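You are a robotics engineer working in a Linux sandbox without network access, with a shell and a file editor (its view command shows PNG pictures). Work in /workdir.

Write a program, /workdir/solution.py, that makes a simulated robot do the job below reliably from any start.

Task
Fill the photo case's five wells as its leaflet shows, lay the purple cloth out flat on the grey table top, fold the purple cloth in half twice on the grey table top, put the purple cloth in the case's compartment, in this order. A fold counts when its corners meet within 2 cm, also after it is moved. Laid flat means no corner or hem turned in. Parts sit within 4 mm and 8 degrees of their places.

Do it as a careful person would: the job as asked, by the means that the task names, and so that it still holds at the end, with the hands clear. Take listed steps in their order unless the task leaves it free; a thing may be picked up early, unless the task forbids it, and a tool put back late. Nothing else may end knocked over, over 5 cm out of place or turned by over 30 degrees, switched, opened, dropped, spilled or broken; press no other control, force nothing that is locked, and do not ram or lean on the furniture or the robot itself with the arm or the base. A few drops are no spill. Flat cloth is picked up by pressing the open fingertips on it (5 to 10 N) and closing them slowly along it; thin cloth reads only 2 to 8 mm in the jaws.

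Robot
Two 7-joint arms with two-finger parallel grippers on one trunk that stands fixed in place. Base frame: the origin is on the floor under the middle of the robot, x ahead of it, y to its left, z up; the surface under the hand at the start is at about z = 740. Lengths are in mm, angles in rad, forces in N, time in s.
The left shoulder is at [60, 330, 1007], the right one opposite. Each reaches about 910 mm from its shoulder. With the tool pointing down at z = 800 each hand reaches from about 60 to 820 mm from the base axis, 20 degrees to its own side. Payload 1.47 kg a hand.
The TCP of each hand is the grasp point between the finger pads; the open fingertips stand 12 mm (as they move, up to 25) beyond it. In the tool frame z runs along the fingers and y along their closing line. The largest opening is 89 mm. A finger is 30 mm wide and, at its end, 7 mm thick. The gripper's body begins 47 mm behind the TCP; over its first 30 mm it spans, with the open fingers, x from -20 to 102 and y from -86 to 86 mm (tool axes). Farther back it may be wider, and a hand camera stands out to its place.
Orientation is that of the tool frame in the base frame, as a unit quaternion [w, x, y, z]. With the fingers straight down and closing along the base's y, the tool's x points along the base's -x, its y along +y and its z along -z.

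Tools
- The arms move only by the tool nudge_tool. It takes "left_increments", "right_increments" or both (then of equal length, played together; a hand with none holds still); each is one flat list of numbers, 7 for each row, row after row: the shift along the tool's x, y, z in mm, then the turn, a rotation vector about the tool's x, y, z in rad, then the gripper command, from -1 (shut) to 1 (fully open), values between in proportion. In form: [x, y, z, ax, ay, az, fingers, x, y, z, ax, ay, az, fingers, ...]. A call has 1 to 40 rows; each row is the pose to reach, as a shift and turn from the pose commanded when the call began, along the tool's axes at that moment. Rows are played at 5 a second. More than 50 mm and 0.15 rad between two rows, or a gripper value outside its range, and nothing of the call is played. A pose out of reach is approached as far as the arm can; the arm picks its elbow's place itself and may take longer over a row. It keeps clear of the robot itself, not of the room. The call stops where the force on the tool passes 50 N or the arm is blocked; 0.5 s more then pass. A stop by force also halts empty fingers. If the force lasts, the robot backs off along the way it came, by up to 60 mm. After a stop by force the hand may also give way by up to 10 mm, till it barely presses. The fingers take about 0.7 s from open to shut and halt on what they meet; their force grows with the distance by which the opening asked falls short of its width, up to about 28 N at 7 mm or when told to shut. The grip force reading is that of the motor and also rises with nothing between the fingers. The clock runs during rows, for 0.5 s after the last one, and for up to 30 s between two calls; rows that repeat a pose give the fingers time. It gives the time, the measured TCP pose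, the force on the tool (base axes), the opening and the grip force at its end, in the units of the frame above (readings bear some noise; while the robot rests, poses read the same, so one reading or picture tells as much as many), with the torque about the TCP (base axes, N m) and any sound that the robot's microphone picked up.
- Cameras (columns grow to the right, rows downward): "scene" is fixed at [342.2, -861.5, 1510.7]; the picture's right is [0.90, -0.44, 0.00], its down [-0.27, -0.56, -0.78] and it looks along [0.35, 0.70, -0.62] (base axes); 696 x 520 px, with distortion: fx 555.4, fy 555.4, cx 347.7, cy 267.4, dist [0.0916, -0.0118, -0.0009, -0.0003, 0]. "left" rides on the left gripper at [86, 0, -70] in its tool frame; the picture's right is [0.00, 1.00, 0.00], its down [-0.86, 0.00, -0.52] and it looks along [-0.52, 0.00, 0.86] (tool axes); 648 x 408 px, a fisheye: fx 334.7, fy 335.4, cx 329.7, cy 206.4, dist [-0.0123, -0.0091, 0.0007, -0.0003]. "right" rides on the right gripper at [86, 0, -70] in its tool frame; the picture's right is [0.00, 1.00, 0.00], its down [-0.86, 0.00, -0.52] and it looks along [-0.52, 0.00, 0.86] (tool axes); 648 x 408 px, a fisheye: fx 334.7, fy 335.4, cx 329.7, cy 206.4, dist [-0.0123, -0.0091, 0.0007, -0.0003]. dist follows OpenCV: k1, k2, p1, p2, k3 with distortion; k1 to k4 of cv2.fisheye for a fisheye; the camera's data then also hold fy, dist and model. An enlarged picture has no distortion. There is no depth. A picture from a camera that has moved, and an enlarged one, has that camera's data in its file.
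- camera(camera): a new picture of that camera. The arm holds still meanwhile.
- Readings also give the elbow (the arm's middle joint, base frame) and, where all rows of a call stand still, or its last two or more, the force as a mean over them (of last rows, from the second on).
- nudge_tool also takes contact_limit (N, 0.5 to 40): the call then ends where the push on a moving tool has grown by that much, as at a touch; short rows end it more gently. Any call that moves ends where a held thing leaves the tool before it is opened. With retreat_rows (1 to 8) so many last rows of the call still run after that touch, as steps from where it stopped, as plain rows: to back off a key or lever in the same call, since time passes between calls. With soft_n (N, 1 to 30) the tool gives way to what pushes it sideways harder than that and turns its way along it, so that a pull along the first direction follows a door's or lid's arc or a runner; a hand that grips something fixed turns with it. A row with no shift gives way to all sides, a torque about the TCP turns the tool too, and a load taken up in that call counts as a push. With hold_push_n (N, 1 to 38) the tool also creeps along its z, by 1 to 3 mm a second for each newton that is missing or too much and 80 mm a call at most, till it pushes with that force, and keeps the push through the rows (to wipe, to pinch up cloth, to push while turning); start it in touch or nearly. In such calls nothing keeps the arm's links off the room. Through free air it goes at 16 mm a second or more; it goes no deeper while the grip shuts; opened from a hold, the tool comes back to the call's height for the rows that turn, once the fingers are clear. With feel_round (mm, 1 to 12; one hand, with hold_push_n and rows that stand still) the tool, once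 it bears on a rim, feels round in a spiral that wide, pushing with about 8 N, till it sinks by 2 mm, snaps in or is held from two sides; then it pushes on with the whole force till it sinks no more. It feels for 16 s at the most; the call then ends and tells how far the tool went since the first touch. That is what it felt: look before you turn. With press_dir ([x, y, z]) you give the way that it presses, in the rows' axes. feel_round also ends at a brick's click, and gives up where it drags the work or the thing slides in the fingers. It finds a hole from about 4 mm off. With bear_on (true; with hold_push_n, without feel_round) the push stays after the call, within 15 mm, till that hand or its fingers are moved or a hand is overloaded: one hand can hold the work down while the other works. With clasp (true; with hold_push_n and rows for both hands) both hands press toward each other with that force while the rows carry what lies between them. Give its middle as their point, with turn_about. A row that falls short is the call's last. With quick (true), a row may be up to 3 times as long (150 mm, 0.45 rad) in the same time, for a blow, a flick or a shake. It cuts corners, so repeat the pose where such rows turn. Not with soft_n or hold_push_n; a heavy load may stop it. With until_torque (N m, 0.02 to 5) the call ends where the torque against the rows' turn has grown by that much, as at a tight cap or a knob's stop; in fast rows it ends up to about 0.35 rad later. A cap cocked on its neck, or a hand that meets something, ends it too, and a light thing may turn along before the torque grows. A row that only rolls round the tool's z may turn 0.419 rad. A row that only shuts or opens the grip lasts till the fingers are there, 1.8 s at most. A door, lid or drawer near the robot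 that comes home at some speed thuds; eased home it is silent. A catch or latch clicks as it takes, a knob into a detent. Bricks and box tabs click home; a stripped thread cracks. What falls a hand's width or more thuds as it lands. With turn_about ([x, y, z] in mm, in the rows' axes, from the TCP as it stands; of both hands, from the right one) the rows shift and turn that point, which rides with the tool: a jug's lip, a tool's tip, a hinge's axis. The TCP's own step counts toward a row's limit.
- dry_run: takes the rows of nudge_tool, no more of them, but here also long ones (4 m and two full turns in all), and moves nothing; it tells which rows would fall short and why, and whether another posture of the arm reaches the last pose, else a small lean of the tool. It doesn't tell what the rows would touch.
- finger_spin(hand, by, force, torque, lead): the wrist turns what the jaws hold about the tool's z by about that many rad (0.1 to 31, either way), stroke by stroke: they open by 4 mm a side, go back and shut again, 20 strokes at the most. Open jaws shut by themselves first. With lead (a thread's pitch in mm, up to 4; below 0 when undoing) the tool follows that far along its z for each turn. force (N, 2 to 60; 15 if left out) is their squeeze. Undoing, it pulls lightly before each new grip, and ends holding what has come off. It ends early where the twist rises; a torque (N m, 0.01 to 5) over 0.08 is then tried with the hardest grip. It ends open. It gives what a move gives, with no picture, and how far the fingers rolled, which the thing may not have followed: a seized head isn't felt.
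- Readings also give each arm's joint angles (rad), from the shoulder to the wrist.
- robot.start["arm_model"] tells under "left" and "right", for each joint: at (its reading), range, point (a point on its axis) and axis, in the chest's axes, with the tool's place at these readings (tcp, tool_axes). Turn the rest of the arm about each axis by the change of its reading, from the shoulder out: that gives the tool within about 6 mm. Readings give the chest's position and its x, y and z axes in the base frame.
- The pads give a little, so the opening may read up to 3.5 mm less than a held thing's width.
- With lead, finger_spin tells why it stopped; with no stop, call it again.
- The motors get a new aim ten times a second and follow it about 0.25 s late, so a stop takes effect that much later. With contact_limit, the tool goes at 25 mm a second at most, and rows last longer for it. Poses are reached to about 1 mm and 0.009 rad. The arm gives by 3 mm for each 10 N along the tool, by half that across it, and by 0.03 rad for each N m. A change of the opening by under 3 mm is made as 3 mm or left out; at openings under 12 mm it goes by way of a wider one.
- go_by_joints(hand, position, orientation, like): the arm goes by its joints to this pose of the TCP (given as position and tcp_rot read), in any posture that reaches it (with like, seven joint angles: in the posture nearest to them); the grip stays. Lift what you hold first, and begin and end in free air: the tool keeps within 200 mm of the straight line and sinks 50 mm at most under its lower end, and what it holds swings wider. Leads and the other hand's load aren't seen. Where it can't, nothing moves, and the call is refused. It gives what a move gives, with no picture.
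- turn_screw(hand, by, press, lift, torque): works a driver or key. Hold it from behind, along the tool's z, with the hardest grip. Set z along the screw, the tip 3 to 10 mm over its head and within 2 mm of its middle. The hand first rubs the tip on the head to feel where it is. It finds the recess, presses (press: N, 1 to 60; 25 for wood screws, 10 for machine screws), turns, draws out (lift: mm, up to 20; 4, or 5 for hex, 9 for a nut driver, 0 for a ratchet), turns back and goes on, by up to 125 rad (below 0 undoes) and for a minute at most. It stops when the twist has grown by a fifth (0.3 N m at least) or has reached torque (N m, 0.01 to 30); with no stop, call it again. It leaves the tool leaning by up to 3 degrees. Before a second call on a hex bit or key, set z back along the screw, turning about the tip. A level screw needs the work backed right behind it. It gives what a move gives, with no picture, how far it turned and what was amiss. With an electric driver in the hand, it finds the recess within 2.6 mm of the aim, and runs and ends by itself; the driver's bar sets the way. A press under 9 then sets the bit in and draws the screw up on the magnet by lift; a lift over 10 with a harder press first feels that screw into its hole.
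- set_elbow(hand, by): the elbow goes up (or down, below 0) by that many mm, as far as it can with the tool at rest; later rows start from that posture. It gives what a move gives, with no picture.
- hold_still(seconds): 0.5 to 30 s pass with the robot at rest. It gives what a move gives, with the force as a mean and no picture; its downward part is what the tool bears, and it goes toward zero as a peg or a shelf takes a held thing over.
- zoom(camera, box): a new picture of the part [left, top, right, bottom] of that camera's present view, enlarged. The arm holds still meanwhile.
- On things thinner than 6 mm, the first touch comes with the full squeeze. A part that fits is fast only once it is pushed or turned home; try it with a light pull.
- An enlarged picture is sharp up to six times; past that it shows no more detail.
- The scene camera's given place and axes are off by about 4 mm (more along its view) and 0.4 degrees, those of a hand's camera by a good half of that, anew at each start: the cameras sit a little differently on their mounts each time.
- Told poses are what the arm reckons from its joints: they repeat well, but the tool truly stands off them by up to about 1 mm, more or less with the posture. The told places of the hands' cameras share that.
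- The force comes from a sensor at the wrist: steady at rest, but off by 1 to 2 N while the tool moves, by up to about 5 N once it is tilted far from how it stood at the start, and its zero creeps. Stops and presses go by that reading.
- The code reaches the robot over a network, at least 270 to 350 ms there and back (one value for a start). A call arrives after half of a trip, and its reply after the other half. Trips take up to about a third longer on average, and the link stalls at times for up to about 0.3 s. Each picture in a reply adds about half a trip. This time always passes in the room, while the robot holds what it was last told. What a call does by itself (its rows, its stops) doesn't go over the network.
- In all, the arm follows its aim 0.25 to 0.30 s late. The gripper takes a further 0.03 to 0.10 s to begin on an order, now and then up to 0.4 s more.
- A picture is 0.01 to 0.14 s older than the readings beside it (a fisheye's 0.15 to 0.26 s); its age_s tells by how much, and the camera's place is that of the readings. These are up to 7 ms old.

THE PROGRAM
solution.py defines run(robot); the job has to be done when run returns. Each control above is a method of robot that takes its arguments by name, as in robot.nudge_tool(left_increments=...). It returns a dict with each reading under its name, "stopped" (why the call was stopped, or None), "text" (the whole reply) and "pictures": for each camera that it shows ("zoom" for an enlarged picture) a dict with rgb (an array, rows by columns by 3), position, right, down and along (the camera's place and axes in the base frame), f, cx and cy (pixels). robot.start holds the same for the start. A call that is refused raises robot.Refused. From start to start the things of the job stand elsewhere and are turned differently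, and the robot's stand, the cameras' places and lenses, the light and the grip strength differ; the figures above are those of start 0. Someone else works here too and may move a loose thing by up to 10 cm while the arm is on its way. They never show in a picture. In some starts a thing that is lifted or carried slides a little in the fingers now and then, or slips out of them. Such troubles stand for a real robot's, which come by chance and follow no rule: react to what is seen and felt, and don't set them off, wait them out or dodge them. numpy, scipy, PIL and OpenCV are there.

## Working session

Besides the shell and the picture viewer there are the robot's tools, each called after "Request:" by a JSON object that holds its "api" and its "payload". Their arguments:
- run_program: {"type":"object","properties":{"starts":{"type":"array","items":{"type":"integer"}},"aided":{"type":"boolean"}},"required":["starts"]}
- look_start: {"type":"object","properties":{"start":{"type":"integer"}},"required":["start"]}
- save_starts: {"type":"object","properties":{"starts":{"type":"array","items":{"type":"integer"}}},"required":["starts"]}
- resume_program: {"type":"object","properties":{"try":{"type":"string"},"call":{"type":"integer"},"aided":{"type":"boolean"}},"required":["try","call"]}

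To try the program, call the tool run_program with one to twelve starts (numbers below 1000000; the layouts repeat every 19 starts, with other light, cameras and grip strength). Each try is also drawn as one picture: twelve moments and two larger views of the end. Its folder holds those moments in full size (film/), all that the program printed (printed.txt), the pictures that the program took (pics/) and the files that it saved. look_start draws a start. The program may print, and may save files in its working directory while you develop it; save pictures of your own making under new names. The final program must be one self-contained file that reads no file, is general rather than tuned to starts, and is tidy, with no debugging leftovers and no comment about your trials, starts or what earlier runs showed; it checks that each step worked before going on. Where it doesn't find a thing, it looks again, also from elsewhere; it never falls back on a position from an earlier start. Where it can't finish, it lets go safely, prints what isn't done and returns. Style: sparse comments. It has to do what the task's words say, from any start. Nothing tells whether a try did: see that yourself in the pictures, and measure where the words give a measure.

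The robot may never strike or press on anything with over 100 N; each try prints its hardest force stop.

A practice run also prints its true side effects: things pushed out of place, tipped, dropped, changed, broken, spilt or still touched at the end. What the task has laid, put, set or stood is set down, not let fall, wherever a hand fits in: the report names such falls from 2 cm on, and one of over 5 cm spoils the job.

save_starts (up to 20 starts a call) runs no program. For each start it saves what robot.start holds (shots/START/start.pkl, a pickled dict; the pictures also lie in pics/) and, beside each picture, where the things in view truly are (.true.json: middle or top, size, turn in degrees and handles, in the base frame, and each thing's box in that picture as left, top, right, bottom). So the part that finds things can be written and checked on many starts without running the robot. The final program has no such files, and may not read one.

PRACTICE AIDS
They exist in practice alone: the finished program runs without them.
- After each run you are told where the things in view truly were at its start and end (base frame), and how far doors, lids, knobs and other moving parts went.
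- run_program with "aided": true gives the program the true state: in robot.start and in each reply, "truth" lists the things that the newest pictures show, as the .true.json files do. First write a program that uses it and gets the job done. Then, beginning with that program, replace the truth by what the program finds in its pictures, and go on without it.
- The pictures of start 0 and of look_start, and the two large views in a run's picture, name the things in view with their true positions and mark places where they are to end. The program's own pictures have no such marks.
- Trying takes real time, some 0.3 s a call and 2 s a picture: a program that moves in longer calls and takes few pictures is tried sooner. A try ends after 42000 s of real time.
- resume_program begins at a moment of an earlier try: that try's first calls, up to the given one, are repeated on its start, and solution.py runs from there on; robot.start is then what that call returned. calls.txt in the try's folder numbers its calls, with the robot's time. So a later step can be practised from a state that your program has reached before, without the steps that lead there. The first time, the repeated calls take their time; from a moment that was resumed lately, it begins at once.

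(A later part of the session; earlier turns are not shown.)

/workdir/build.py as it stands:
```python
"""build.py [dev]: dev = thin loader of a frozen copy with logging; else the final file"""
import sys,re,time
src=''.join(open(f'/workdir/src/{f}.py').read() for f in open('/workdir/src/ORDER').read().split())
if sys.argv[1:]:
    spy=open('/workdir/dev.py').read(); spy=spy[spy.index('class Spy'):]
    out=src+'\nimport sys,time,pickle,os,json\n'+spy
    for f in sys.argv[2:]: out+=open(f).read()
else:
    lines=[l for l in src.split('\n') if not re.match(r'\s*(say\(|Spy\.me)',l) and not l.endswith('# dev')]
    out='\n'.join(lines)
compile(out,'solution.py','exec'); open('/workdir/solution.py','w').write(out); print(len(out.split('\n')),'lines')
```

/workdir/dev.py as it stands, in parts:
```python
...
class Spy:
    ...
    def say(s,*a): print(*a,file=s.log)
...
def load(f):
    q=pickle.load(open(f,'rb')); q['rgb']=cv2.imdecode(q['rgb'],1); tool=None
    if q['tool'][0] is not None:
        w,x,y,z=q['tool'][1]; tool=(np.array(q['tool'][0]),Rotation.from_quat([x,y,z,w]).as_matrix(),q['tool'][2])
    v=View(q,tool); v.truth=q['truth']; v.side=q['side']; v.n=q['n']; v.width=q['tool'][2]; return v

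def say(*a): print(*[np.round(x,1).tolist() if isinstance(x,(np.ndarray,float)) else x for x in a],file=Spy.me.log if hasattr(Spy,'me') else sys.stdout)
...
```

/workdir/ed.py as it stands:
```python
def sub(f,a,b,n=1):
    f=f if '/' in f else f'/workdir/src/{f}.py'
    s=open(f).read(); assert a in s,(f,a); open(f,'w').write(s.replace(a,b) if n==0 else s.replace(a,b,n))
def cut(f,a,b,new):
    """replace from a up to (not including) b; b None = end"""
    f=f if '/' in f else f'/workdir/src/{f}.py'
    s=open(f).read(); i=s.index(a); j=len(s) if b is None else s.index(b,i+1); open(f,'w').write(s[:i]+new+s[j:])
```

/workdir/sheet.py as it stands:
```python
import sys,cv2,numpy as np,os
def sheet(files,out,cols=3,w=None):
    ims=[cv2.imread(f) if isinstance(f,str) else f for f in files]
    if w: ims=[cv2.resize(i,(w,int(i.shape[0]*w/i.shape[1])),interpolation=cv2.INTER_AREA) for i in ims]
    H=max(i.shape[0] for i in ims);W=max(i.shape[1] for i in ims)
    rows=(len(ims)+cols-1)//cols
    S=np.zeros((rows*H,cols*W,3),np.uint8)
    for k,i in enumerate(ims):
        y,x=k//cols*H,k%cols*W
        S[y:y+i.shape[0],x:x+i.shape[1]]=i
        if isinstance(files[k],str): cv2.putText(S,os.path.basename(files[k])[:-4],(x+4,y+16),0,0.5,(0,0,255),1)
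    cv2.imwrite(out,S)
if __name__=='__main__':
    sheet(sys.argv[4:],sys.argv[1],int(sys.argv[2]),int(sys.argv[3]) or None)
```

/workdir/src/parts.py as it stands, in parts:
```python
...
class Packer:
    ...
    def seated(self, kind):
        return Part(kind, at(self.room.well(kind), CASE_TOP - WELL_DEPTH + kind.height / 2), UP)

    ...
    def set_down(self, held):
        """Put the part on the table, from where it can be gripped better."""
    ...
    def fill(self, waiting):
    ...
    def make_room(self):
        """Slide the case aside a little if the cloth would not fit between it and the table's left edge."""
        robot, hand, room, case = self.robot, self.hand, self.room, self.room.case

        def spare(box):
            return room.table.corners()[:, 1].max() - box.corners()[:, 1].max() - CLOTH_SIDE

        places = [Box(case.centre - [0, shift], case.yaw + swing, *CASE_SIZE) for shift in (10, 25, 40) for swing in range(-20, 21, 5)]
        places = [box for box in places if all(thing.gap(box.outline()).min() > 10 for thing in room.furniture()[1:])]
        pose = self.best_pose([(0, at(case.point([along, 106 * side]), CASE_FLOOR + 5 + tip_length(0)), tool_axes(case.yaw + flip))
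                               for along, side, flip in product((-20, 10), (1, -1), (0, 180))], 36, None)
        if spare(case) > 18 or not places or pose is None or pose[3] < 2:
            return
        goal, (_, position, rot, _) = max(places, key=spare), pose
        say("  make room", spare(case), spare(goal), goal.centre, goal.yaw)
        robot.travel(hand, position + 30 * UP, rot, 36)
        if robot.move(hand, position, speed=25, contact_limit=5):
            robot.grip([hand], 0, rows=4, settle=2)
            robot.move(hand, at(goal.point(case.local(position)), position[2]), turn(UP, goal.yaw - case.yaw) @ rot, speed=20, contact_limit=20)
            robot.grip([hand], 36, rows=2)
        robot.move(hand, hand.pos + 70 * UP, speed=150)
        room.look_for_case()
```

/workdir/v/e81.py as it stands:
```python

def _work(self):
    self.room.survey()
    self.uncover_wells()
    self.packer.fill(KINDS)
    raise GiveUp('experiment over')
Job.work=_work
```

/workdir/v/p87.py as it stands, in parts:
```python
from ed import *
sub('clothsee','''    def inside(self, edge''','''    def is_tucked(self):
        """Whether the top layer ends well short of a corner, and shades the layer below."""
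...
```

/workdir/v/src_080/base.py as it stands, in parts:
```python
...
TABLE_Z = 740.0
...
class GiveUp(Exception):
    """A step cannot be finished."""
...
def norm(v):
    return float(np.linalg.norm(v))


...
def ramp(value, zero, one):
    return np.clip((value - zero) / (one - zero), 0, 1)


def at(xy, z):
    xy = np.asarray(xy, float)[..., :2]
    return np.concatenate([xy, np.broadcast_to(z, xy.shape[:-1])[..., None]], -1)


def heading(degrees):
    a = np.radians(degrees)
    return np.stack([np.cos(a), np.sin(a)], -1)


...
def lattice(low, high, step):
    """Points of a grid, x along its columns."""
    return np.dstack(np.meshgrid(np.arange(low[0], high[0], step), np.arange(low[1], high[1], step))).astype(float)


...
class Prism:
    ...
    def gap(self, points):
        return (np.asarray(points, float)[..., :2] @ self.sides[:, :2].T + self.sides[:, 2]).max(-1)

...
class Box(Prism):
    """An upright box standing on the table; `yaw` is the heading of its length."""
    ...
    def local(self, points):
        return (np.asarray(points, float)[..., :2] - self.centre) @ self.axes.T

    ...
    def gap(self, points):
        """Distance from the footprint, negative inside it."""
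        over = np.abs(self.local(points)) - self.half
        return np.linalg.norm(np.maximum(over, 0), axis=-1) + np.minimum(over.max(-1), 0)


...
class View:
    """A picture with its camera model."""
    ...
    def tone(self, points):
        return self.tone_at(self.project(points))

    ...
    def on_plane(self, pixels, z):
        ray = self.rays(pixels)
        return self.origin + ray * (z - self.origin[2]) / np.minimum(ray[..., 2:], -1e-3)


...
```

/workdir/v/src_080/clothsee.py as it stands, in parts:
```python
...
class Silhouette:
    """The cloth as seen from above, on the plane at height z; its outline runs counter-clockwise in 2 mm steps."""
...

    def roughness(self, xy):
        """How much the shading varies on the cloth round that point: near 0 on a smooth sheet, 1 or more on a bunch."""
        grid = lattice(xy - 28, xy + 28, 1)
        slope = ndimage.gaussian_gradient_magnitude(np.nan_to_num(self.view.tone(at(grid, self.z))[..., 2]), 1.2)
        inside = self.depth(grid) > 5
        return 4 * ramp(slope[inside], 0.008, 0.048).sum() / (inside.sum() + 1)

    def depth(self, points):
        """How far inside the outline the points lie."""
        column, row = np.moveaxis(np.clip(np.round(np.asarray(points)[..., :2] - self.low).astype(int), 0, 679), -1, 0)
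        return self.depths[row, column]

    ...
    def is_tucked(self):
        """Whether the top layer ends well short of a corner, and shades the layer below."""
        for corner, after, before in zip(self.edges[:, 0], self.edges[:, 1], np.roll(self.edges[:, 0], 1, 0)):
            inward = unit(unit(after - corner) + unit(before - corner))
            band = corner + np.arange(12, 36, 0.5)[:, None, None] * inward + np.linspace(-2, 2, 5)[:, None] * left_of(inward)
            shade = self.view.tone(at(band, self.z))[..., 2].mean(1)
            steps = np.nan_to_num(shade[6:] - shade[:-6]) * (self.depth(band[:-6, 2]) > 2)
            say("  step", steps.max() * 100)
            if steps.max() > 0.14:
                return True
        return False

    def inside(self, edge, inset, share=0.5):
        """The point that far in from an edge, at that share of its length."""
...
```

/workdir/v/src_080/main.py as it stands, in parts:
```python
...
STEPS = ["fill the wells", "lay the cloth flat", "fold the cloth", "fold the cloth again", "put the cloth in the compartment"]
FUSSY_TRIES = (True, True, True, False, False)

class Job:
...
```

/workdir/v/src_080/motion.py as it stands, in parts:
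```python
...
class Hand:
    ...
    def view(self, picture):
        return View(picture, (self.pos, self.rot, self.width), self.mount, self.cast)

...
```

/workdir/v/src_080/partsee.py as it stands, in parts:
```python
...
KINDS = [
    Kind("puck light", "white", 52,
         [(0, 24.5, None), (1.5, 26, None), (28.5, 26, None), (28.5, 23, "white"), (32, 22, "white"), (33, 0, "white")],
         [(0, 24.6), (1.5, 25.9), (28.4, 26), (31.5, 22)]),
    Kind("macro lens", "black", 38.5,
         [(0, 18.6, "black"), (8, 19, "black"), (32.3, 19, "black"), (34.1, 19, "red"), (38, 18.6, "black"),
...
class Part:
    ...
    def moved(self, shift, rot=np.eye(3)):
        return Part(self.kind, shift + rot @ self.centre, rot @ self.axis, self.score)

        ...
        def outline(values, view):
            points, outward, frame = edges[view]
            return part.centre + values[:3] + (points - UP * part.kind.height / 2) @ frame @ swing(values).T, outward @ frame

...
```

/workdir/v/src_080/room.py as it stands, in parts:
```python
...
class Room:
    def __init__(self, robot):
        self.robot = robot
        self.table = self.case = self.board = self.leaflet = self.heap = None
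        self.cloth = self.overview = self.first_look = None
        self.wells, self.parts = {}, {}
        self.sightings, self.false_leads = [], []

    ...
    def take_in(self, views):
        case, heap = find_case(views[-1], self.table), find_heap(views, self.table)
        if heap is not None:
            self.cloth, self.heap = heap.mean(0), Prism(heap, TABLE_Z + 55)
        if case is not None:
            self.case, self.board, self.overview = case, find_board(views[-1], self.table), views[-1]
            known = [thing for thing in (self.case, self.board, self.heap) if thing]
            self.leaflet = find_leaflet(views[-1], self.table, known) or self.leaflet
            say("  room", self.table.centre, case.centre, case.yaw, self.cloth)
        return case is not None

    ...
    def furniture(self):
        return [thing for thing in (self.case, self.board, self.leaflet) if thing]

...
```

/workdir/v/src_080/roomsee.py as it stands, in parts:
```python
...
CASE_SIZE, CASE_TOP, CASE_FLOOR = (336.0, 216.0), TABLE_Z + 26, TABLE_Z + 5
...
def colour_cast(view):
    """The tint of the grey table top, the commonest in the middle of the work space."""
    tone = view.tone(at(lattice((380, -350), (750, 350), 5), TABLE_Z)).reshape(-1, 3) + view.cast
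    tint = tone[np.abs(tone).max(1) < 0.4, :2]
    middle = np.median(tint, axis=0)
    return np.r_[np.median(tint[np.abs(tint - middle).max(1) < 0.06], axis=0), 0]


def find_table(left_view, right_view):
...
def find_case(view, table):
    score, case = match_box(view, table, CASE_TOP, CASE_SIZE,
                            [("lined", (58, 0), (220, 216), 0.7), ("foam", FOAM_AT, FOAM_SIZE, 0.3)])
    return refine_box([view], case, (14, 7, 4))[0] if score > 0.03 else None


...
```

View /workdir/v/a.png

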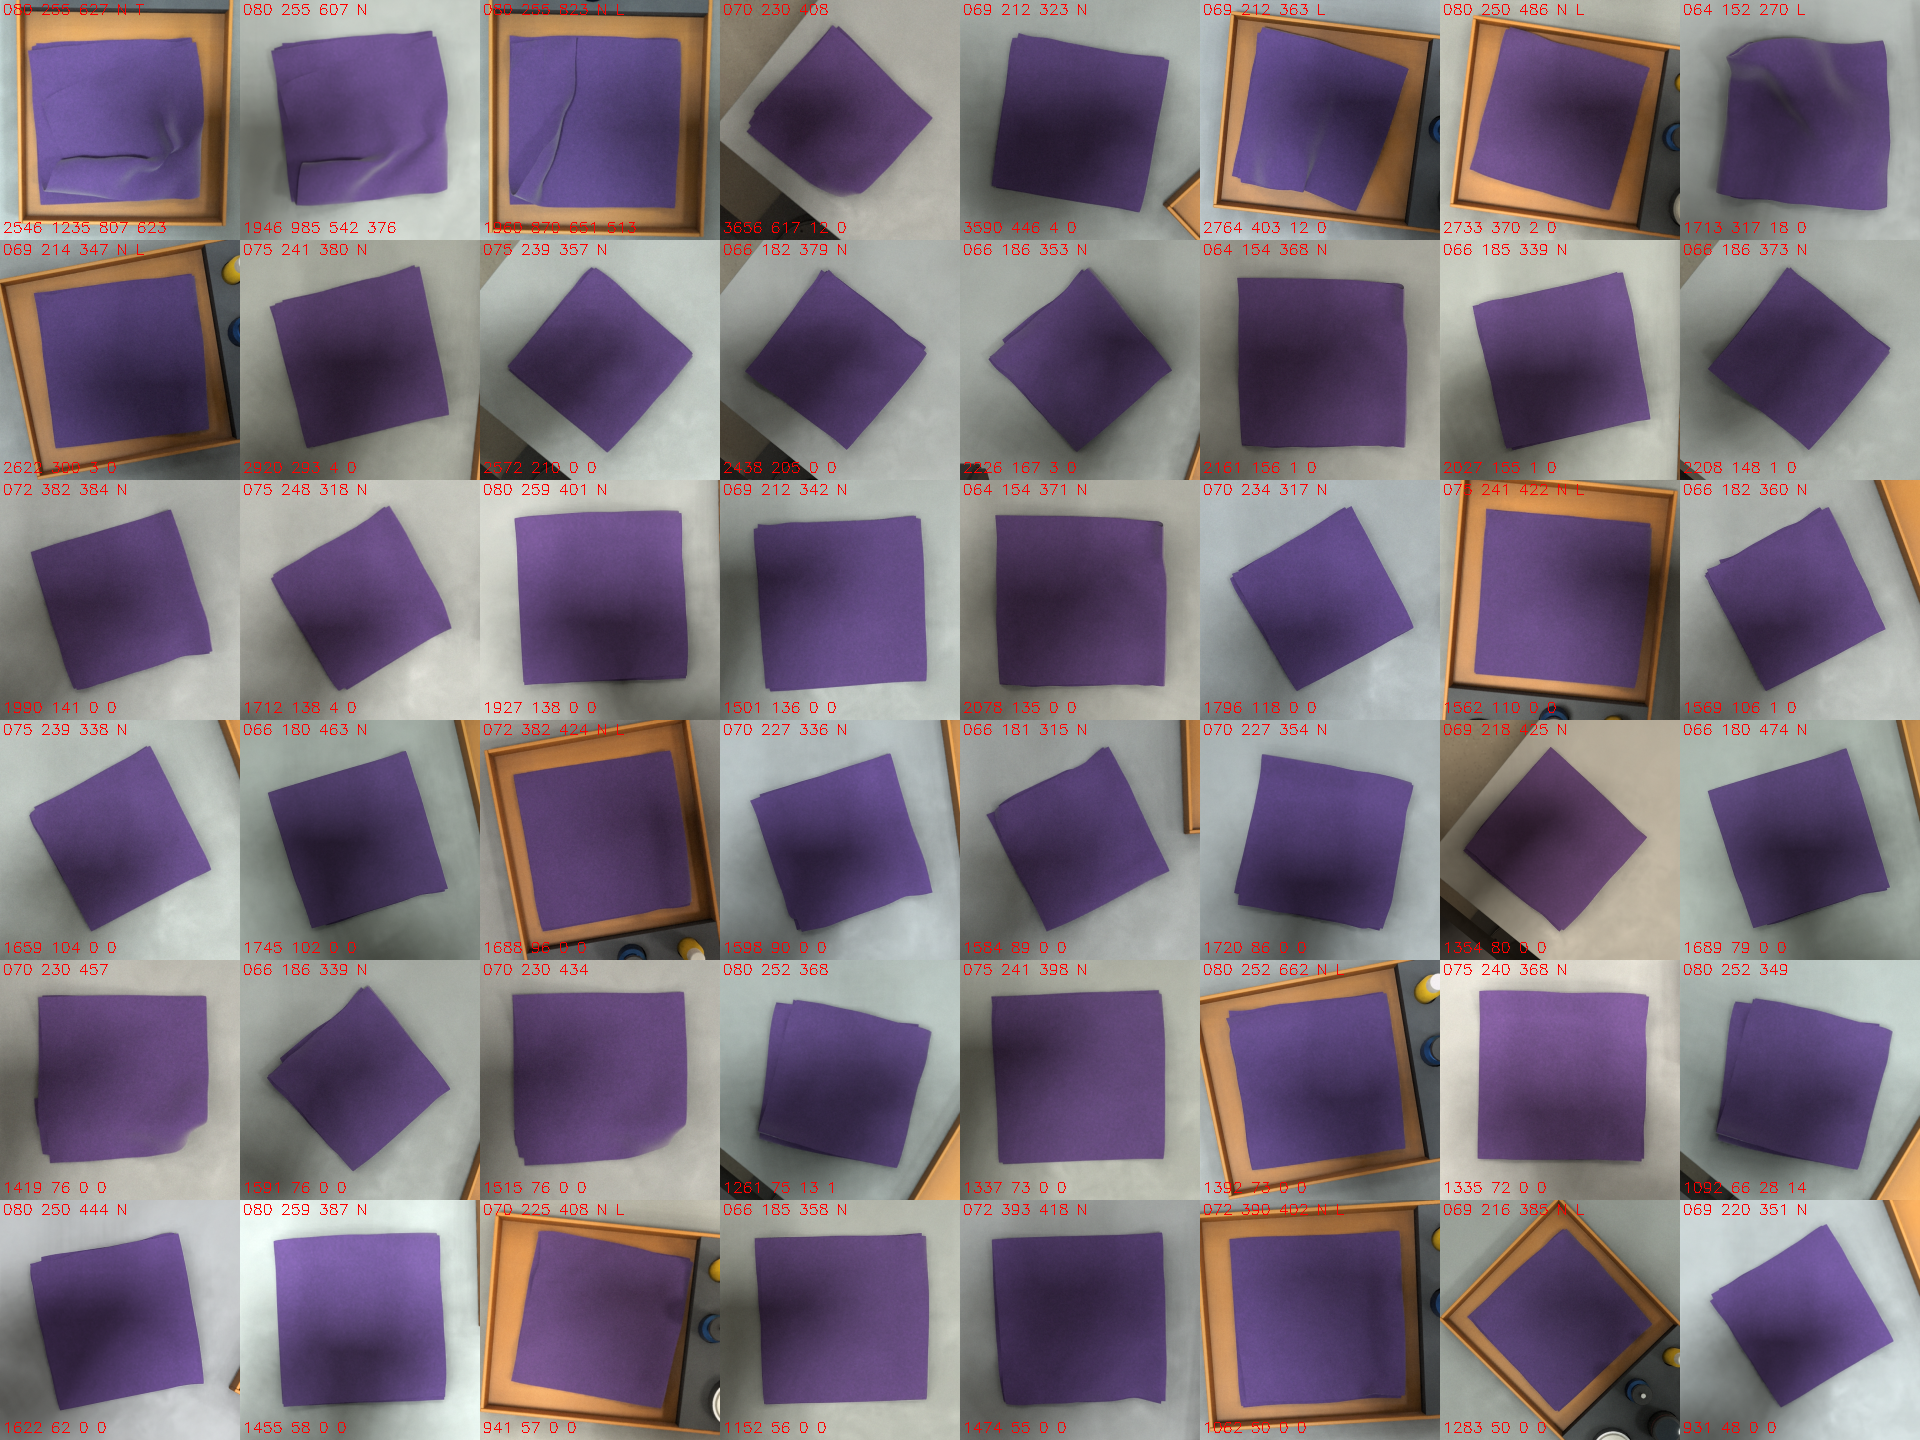

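```bash
cd /workdir; cat > v/ridge3.py <<'E'
import pickle,numpy as np,cv2
from sheet import sheet
R=pickle.load(open('v/ridge2.pkl','rb'))
Q=sorted([r for r in R if r['kind']=='S'],key=lambda r:-r['a'][2])[:10]
ims=[]
for r in Q:
    im=cv2.resize(cv2.imread(r['f']),(360,360),interpolation=cv2.INTER_AREA)
    cv2.putText(im,r['f'][5:].replace('_start',' ').replace('/pics/',' ')[:-9]+(' T' if r['tuck'] else '')+(' L' if r['last'] else ''),(2,14),0,0.5,(0,0,255),1)
    cv2.putText(im,' '.join(str(round(a)) for a in r['a']),(2,350),0,0.5,(0,0,255),1); ims.append(im)
sheet(ims,'v/a.png',5)
E
./py v/ridge3.py; rm v/ridge.pkl
```

```text
(no output)
```

View /workdir/v/a.png

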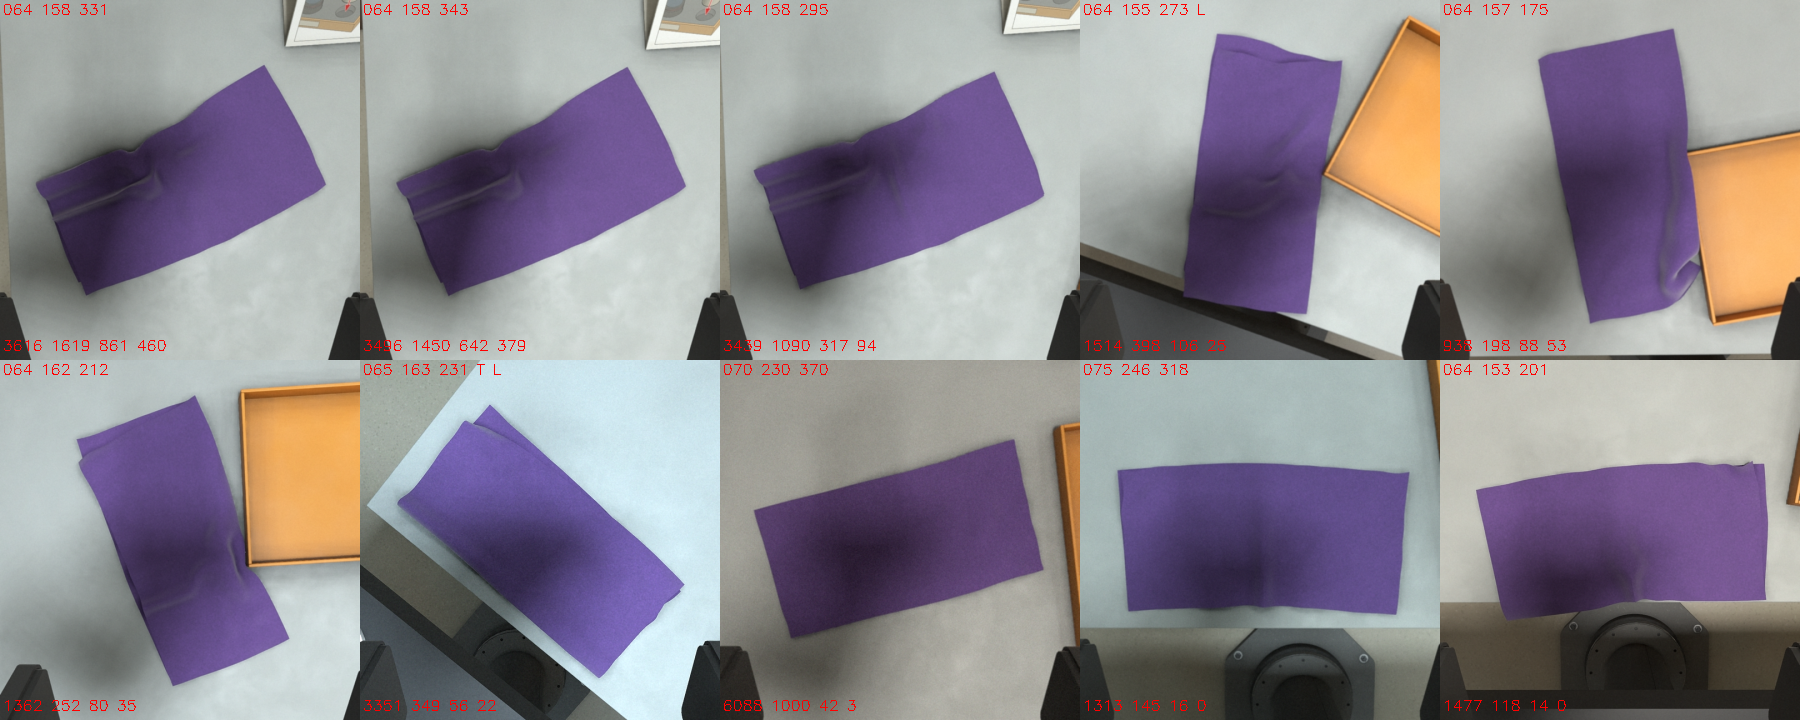

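```bash
cd /workdir; cat > v/p95.py <<'E'
from ed import *
sub('clothsee','''    def roughness(self, xy):
        """How much the shading varies on the cloth round that point: near 0 on a smooth sheet, 1 or more on a bunch."""
        grid = lattice(xy - 28, xy + 28, 1)
        slope = ndimage.gaussian_gradient_magnitude(np.nan_to_num(self.view.tone(at(grid, self.z))[..., 2]), 1.2)
        inside = self.depth(grid) > 5
        return 4 * ramp(slope[inside], 0.008, 0.048).sum() / (inside.sum() + 1)
''','''    def slopes(self, xy, reach, step, blur, margin):
        """The shading's change per mm at spots `step` apart round that point, but for a margin along the outline."""
        grid = lattice(xy - reach, xy + reach, step)
        shade = np.nan_to_num(self.view.tone(at(grid, self.z))[..., 2])
        return ndimage.gaussian_gradient_magnitude(shade, blur / step)[self.depth(grid) > margin] / step

    def roughness(self, xy):
        """How much the shading varies on the cloth round that point: near 0 on a smooth sheet, 1 or more on a bunch."""
        slopes = self.slopes(xy, 28, 1, 1.2, 5)
        return 4 * ramp(slopes, 0.008, 0.048).sum() / (len(slopes) + 1)
''')
sub('clothsee','''        """Whether the top layer ends well short of a corner, and shades the layer below."""
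''','''        """Whether the top layer has a sharp pleat, or ends well short of a corner and shades the layer below."""
''')
sub('clothsee','''            if steps.max() > 0.14:
                return True
        return False
''','''            if steps.max() > 0.14:
                return True
        say("  pleat", (self.slopes(self.centre, 190, 0.5, 0.8, 15) > 0.06).sum())
        return (self.slopes(self.centre, 190, 0.5, 0.8, 15) > 0.06).sum() > 120
''')
sub('main','FUSSY_TRIES = (True, True, True, False, False)','FUSSY_TRIES = 5 * [True] + 2 * [False]')
E
./py v/p95.py
cat > v/t21.py <<'E'
import glob,json
from dev import *
import dev; dev.say=lambda *a:None
def load(f):
    j=json.load(open(f[:-4]+'.json')); j['rgb']=cv2.imread(f)[...,::-1]; return View(j)
for n in (546,607,627,803,823):
    v=load(f'runs/080_start255/pics/{n}_zoom.png'); s=Silhouette(v,v.on_plane(v.size/2,TABLE_Z+12)[:2],TABLE_Z+12)
    t=time.time(); print(n,s.is_tucked(),(s.slopes(s.centre,190,0.5,0.8,15)>0.06).sum(),round(s.roughness(s.centre),2),round(time.time()-t,2))
fs=sorted(glob.glob('runs/080_start250/pics/*_right.png')+glob.glob('runs/080_start250/pics/*_left.png'),key=lambda f:int(f.split('/')[-1].split('_')[0]))
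fs=[f for f in fs if json.load(open(f[:-4]+'.json'))['position'][2]>1150 and int(f.split('/')[-1].split('_')[0])>0]
vs=[load(f) for f in fs]
for v in vs: v.cast=colour_cast(v)
table=find_table(*vs[:2])
for f,v in zip(fs,vs):
    c=find_case(v,table)
    if c and 'right' in f: print(f.split('/')[-1],c.centre.round(),round(c.yaw,1))
E
./py v/t21.py
```

```text
546 False 0 0.13 0.27
607 True 1511 0.08 0.24
627 True 2492 0.09 0.08
803 False 0 0.09 0.24
823 True 2053 0.22 0.25
003_right.png [476. -62.] 63.7
023_right.png [476. -62.] 64.0
044_right.png [476. -62.] 63.9
098_right.png [474. -72.] 63.6
114_right.png [474. -72.] 64.0
140_right.png [473. -72.] 63.8
188_right.png [473. -72.] 63.7
244_right.png [474. -72.] 63.7
278_right.png [478. -72.] 62.8
291_right.png [ 476. -114.] 81.9
356_right.png [ 476. -114.] 81.5
385_right.png [ 477. -114.] 81.8
448_right.png [ 476. -114.] 81.8
466_right.png [ 476. -113.] 81.8
470_right.png [ 476. -114.] 81.8
485_right.png [ 482. -115.] 81.9
489_right.png [ 476. -114.] 81.7
```

```bash
cd /workdir; cat > v/p96.py <<'E'
from ed import *
sub('room','self.cloth = self.overview = self.first_look = None','self.cloth = self.overview = self.first_look = self.first_case = None')
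sub('room','''            known = [thing for''','''            self.first_case = self.first_case or case
            known = [thing for''')
sub('parts','''        places = [Box(case.centre - [0, shift], case.yaw + swing, *CASE_SIZE) for shift in (10, 25, 40) for swing in range(-20, 21, 5)]
        places = [box for box in places if all(thing.gap(box.outline()).min() > 10 for thing in room.furniture()[1:])]
''','''        def astray(box):
            return norm(box.centre - room.first_case.centre)

        places = [Box(case.centre - [0, shift], case.yaw + swing, *CASE_SIZE) for shift in (10, 20, 30, 40) for swing in range(-20, 21, 5)]
        places = [box for box in places if astray(box) < max(43, 1.1 * astray(case))
                  and all(thing.gap(box.outline()).min() > 10 for thing in room.furniture()[1:])]
''')
E
./py v/p96.py; python3 build.py dev v/e81.py
```

```text
2546 lines
```

Request:
{"api": "run_program", "payload": {"starts": [258], "aided": true}}

```text
start 258: the program ran to its end; ended at 308 s after 163 calls; force stops 0; side effects: none; picture: runs/082_start258/film.png
truly, at the start (base frame, mm): orange photo case middle [492.0, -174.0, 753.0], turned -68.0 degrees; puck light middle [579.0, -443.0, 765.0], turned -8.0 degrees; macro lens middle [327.0, -437.0, 768.0], turned -85.0 degrees; ball head middle [391.0, -431.0, 777.0], turned -85.0 degrees; putty pot middle [503.0, -420.0, 767.0], turned -85.0 degrees; lens spray middle [449.0, -354.0, 751.0], turned -175.0 degrees; purple cloth middle [435.0, 158.0, 758.0], its own corners [[469.0, 264.0, 741.0], [489.0, 133.0, 741.0], [365.0, 131.0, 757.0], [344.0, 148.0, 741.0]], 25% lying open; grey table top top [649.0, -60.0, 740.0], turned 90.0 degrees; case's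 compartment top [544.0, -153.0, 745.0], turned -68.0 degrees; narrow plywood board middle [459.0, -425.0, 744.0], turned -85.0 degrees
truly, at the end (base frame, mm): orange photo case middle [492.0, -174.0, 753.0], turned -68.0 degrees; puck light middle [366.0, -152.0, 768.0], turned 53.0 degrees; macro lens middle [368.0, -225.0, 771.0], turned -85.0 degrees; ball head middle [426.0, -210.0, 780.0], turned -55.0 degrees; putty pot middle [394.0, -291.0, 770.0], turned -68.0 degrees; lens spray middle [449.0, -268.0, 783.0], turned -59.0 degrees; purple cloth middle [435.0, 158.0, 758.0], its own corners [[469.0, 264.0, 741.0], [489.0, 133.0, 741.0], [365.0, 131.0, 757.0], [344.0, 148.0, 741.0]], 25% lying open; grey table top top [649.0, -60.0, 740.0], turned 90.0 degrees; case's compartment top [544.0, -153.0, 745.0], turned -68.0 degrees; narrow plywood board middle [459.0, -425.0, 744.0], turned -85.0 degrees; cross coupler middle [595.0, -585.0, 753.0], turned -45.0 degrees; teal gear motor middle [595.0, -686.0, 758.0], turned -90.0 degrees; nylon spacer middle [690.0, -580.0, 758.0], turned -90.0 degrees
Stopped: experiment over. Not done: fill the wells, lay the cloth flat, fold the cloth, fold the cloth again, put the cloth in the compartment.
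```

```bash
cd /workdir; awk '/inspect lens spray/{f=1} f' runs/082_start258/log.txt | cut -c1-220 | grep -v "^\[.*zoom" | head -70; grep -n "stand at\|grasp" runs/082_start258/log.txt
```

```text
  inspect lens spray [448.9, -354.8, 749.8] 87.4 84.8 [449.0, -354.0, 751.0]
  grasp [449.0, -355.3, 772.9] -84.9 22.0 2.1 40.0
[120] {right: 22} real=4.1/200 t=219.5 R[448.8,-355.6,830.3] F[0.0,0.0,0.2] w39.5 q[1.7,-0.3,-1.6,2.5,-0.9,0.9,-0.9]
[121] {right: 13, contact_limit: 5} real=2.1/202 t=223.0 R[448.2,-355.7,772.8] F[-0.2,-0.1,0.5] w39.5 q[2.0,-0.4,-2.0,2.5,-1.1,0.9,-0.7]
  at grip [1.1, 0.5, 1.0] 75.8
[123] {right: 5} real=2.0/205 t=226.1 R[448.4,-355.6,772.9] F[-0.1,0.1,0.5] w21.7 q[2.0,-0.4,-2.0,2.5,-1.1,0.9,-0.7]
[124] {right: 4} real=1.6/206 t=227.8 R[448.5,-355.6,861.2] F[0.1,0.0,0.0] w21.7 q[1.4,-0.3,-1.3,2.5,-0.8,1.0,-0.9]
  stand at [345.0, -35.0, 740.0] 18.0 0 65.4
[125] {right: 21} real=7.0/213 t=234.5 R[367.8,-27.5,887.6] F[0.0,-0.3,0.2] w21.7 q[0.2,1.0,0.6,1.1,0.0,2.1,-2.5]
[126] {right: 16, contact_limit: 8} real=4.1/218 t=238.6 R[366.9,-27.9,817.1] F[0.1,-0.2,0.3] w21.7 q[0.2,1.1,0.6,1.2,-0.1,2.0,-2.6]
  held [-0.5, 0.9, -0.6] 2.8 100.0
[128] {right: 2} real=1.3/220 t=240.6 R[366.5,-29.2,790.0] F[0.1,-0.1,0.0] w21.7 q[0.3,1.2,0.6,1.1,-0.1,2.1,-2.6]
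[129] {right: 10, contact_limit: 2.5} real=2.3/222 t=243.3 R[366.2,-28.6,769.7] F[-0.1,-0.1,1.2] w21.7 q[0.3,1.3,0.6,1.1,-0.1,2.0,-2.6] !! ["stopped in row 9 (right hand): the force on the tool changed by as much as was 
[130] {right: 5} real=1.5/223 t=245.6 R[366.3,-28.6,769.6] F[0.1,-0.2,0.6] w31.9 q[0.3,1.3,0.6,1.1,-0.1,2.0,-2.6]
[131] {right: 4} real=1.0/224 t=247.3 R[403.9,-16.6,804.2] F[0.0,-0.2,0.3] w31.9 q[0.5,1.5,0.6,0.3,-0.1,2.4,-2.6] !! ['right hand out of reach, approached as far as the arm can: row 3 (row 3: the arm is stretched; short 
[132] {right: 3} real=1.1/226 t=248.9 R[403.2,-17.6,924.6] F[0.0,-0.2,0.4] w31.9 q[0.4,1.3,0.6,0.4,0.0,2.6,-2.5]
[133] {right: 11} real=0.8/226 t=250.2 R[399.9,-17.4,920.5] F[0.1,-0.2,0.3] w43.7 q[0.6,1.5,0.5,-0.1,-0.0,2.7,-2.5] !! ['right hand out of reach, approached as far as the arm can: row 2 (row 2: joint 4 at its end (1 is a
  TRAVEL FAILED
[134] {right: 13} real=0.9/227 t=251.8 R[401.3,-18.5,921.0] F[0.2,-0.2,0.3] w88.5 q[0.6,1.5,0.5,-0.1,-0.0,2.7,-2.5] !! ['right hand out of reach, approached as far as the arm can: row 1 (row 1: joint 4 at its end (1 is a
[135] go_by_joints {hand: right, position: [370.0, -430.0, 1032.0], orientation: [np.float64(0.0), np.float64(0.4999999999999999), np.float64(0.8660254037844387), np.float64(0.0)], like: [-0.3120421215625333, -0.52460807
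[136] go_by_joints {hand: right, position: [355.74902434655144, -37.68247186692554, 940.0], orientation: [np.float64(0.0), np.float64(0.12197535722199569), np.float64(0.9925331290342739), np.float64(0.0)], like: [0.77956
[137] {right: 3} real=1.1/232 t=261.0 R[355.2,-36.7,885.9] F[0.3,-0.2,0.5] w88.5 q[0.7,-0.1,0.0,2.4,0.0,0.8,-2.1]
[139] {right: 10} real=1.5/235 t=264.4 R[346.4,-45.5,885.9] F[0.2,0.0,0.5] w88.5 q[0.7,-0.1,0.1,2.4,0.0,0.8,-0.9]
  inspect lens spray [346.5, -34.1, 770.6] 0.2 93.4 [346.0, -35.0, 771.0]
  grasp [346.5, -34.2, 782.0] -75.0 0.0 29.8 40.0
[141] {right: 4} real=1.2/237 t=267.1 R[346.3,-34.0,838.6] F[0.4,-0.1,0.4] w39.9 q[0.7,0.0,0.1,2.4,-0.0,0.7,-1.0]
[142] {right: 13, contact_limit: 5} real=1.9/239 t=270.6 R[347.2,-34.9,782.6] F[0.2,-0.2,0.5] w39.9 q[0.7,0.2,0.1,2.5,-0.0,0.5,-1.0]
  at grip [0.1, 0.9, 0.4] 88.9
[144] {right: 5} real=2.1/242 t=273.6 R[347.2,-34.8,782.8] F[0.2,0.2,0.5] w21.7 q[0.7,0.2,0.1,2.5,-0.0,0.5,-1.0]
[145] {right: 4} real=1.8/243 t=275.4 R[347.4,-35.0,869.4] F[0.2,0.0,-0.1] w21.7 q[0.7,-0.1,0.1,2.4,0.0,0.8,-1.0]
[146] {right: 7} real=2.3/246 t=277.9 R[445.6,-274.6,869.2] F[0.0,-0.1,0.0] w21.7 q[0.3,-0.1,-0.2,2.5,-0.0,0.8,-1.1]
  held [0.8, 0.1, -0.1] 0.4 87.6
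  well [2.1, -0.3]
[149] {right: 4} real=1.8/250 t=280.6 R[448.2,-267.9,820.9] F[0.2,-0.2,0.2] w21.7 q[0.3,0.0,-0.2,2.5,0.0,0.6,-1.2]
[150] {right: 11, contact_limit: 3} real=2.9/253 t=283.7 R[449.3,-268.0,794.9] F[0.1,0.0,0.2] w21.7 q[0.3,0.1,-0.2,2.5,0.0,0.5,-1.2] !! ["stopped in row 11 (right hand): the force on the tool changed by as much as was as
  depth -0.2
[151] {right: 5} real=1.8/254 t=285.8 R[449.4,-268.0,794.9] F[0.1,0.0,0.2] w31.5 q[0.3,0.1,-0.2,2.5,0.0,0.5,-1.2]
[152] {right: 3} real=0.9/255 t=287.3 R[448.7,-268.1,855.2] F[0.0,-0.2,0.1] w31.5 q[0.3,-0.1,-0.2,2.5,-0.0,0.7,-1.1]
[153] {right: 5} real=1.1/256 t=289.2 R[386.4,-244.4,966.6] F[0.5,0.0,0.4] w31.5 q[0.4,-0.5,-0.2,2.5,0.1,1.1,-1.4]
[155] {right: 12} real=2.1/259 t=293.1 R[359.6,-213.4,966.8] F[0.0,-0.1,0.2] w31.5 q[0.0,-0.7,0.4,2.7,0.2,1.0,0.3]
  seated? puck light [0.9, -0.2, 1.5] 0.0 63.2
  seated? macro lens [2.1, -0.2, 3.1] 0.5 74.4
  seated? ball head [1.3, 0.1, 4.3] 1.2 63.4
  seated? putty pot [0.4, 0.8, 1.9] 0.3 88.9
  seated? lens spray [0.4, 0.7, 1.4] 0.3 94.9
[157] {right: 13} real=2.2/263 t=297.3 R[489.8,-230.8,1200.8] F[0.3,0.3,0.2] w31.5 q[0.3,-0.1,-0.3,1.5,0.4,1.7,-1.5]
[158] camera {camera: right} real=0.7/263
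  room [645.5, -64.0] [488.8, -174.3] 22.2 [387.9, 80.6]
[159] {right: 8} real=1.7/266 t=300.9 R[424.3,-220.7,896.0] F[0.1,0.2,0.3] w88.5 q[0.3,-0.2,-0.1,2.5,-0.0,0.9,-1.4]
[161] {right: 10} real=1.7/268 t=304.4 R[414.2,-213.5,895.3] F[0.0,0.2,0.2] w88.5 q[0.2,-0.2,0.1,2.5,0.0,0.9,-0.1]
  inspect ball head [426.4, -209.4, 779.3] 0.4 72.7 [426.0, -210.0, 780.0]
  seated? ball head [2.4, -0.1, -0.7] 0.4 72.7
STOPPED experiment over
[163] {left: 7, right: 7} real=1.6/271 t=307.6 L[370.1,429.9,1032.2] F[-0.5,-0.3,-0.4] w88.9 q[0.1,-0.6,-0.3,2.3,-0.2,1.3,-1.9] R[367.7,-430.1,1032.7] F[0.2,0.2,0.4] w88.5 q[-0.1,-0.6,-0.2,2.3,-0.1,1.3,-0.3]
END 0 307.6
29:  grasp [579.8, -443.0, 788.2] -150.0 0.0 20.7 70.0
56:  grasp [328.0, -436.7, 790.8] -135.0 0.0 12.0 56.5
95:  grasp [391.5, -430.7, 790.3] -195.0 0.0 18.0 47.0
133:  grasp [502.6, -420.2, 789.7] -255.0 0.0 18.2 51.7
172:  grasp [449.0, -355.3, 772.9] -84.9 22.0 2.1 40.0
179:  stand at [345.0, -35.0, 740.0] 18.0 0 65.4
199:  grasp [346.5, -34.2, 782.0] -75.0 0.0 29.8 40.0
```

```bash
cd /workdir; ls runs/081_start258/pk | head -5; grep -n "calibrated\|^  room" runs/081_start258/log.txt; sed -n 160,163p runs/081_start258/calls.txt; cat > v/e83.py <<'E'

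def _work(self):
    robot,room,p=self.robot,self.room,self.packer
    views=[]
    for n in (2,3):
        q=pickle.load(open(f'/workdir/runs/081_start258/pk/{n:03d}.pkl','rb')); q['rgb']=cv2.imdecode(q['rgb'],1)
        pos,(w,x,y,z),width=q['tool']
        v=View(q,(np.array(pos,float),Rotation.from_quat([x,y,z,w]).as_matrix(),width),np.zeros(6)); v.cast=colour_cast(v); views.append(v)
    for hand,v in zip(robot.hands,views): hand.cast=v.cast
    room.table=find_table(*views); room.take_in(views)
    room.wells=dict(zip(KINDS,room.case.local(np.array([[366,-153],[369,-224],[426,-209],[394,-290],[449,-268.]]))))
    room.parts={k:p.seated(k) for k in KINDS[:4]}
    hand=robot.right; hand.opening=12
    part=Part(KINDS[4],[448.9,-354.6,749.9],at(heading(94.9),0.049))
    held=part.moved(-hand.rot.T@np.array([449.1,-351,767.6]),hand.rot.T)
    p.set_down(Part(KINDS[4],held.centre*[1,0,1],held.axis*[1,0,1]))
    p.fill(KINDS[4:])
    raise GiveUp('experiment over')
Job.work=_work
E
python3 build.py dev v/e83.py; ls v/start258.pkl
```

```text
002.pkl
003.pkl
006.pkl
008.pkl
010.pkl
4:  room [645.5, -64.0] [490.3, -171.8] 22.7 [426.5, 147.7]
16:  calibrated [-6.4, 0.4, 8.4, 1.1, -2.7, -0.6] 98.2
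160 313.9 s zoom
161 316.7 s nudge_tool
162 318.4 s nudge_tool
163 323.6 s nudge_tool
2558 lines
v/start258.pkl
```

Request:
{"api": "resume_program", "payload": {"try": "081_start258", "call": 162, "aided": true}}

```text
start 258: the program ran to its end; ended at 530 s after 105 calls; force stops 0; side effects: none; picture: runs/083_start258/film.png
truly, at the start (base frame, mm): orange photo case middle [492.0, -174.0, 753.0], turned -68.0 degrees; puck light middle [579.0, -443.0, 765.0], turned -8.0 degrees; macro lens middle [327.0, -437.0, 768.0], turned -85.0 degrees; ball head middle [391.0, -431.0, 777.0], turned -85.0 degrees; putty pot middle [503.0, -420.0, 767.0], turned -85.0 degrees; lens spray middle [449.0, -354.0, 751.0], turned -175.0 degrees; purple cloth middle [435.0, 158.0, 758.0], its own corners [[469.0, 264.0, 741.0], [489.0, 133.0, 741.0], [365.0, 131.0, 757.0], [344.0, 148.0, 741.0]], 25% lying open; grey table top top [649.0, -60.0, 740.0], turned 90.0 degrees; case's compartment top [544.0, -153.0, 745.0], turned -68.0 degrees; narrow plywood board middle [459.0, -425.0, 744.0], turned -85.0 degrees
truly, at the end (base frame, mm): orange photo case middle [492.0, -174.0, 753.0], turned -68.0 degrees; puck light middle [366.0, -153.0, 768.0], turned 52.0 degrees; macro lens middle [369.0, -224.0, 771.0], turned -70.0 degrees; ball head middle [426.0, -209.0, 780.0], turned -22.0 degrees; putty pot middle [394.0, -289.0, 770.0], turned -54.0 degrees; lens spray middle [551.0, -423.0, 780.0], turned -81.0 degrees; purple cloth middle [435.0, 158.0, 758.0], its own corners [[469.0, 264.0, 741.0], [489.0, 133.0, 741.0], [365.0, 131.0, 757.0], [344.0, 148.0, 741.0]], 25% lying open; grey table top top [649.0, -60.0, 740.0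], turned 90.0 degrees; case's compartment top [544.0, -152.0, 745.0], turned -68.0 degrees; narrow plywood board middle [459.0, -425.0, 744.0], turned -85.0 degrees; cross coupler middle [595.0, -585.0, 753.0], turned -45.0 degrees; teal gear motor middle [595.0, -686.0, 758.0], turned -90.0 degrees; nylon spacer middle [690.0, -580.0, 758.0], turned -90.0 degrees
Stopped: the lens spray was not found. Not done: fill the wells, lay the cloth flat, fold the cloth, fold the cloth again, put the cloth in the compartment.
```

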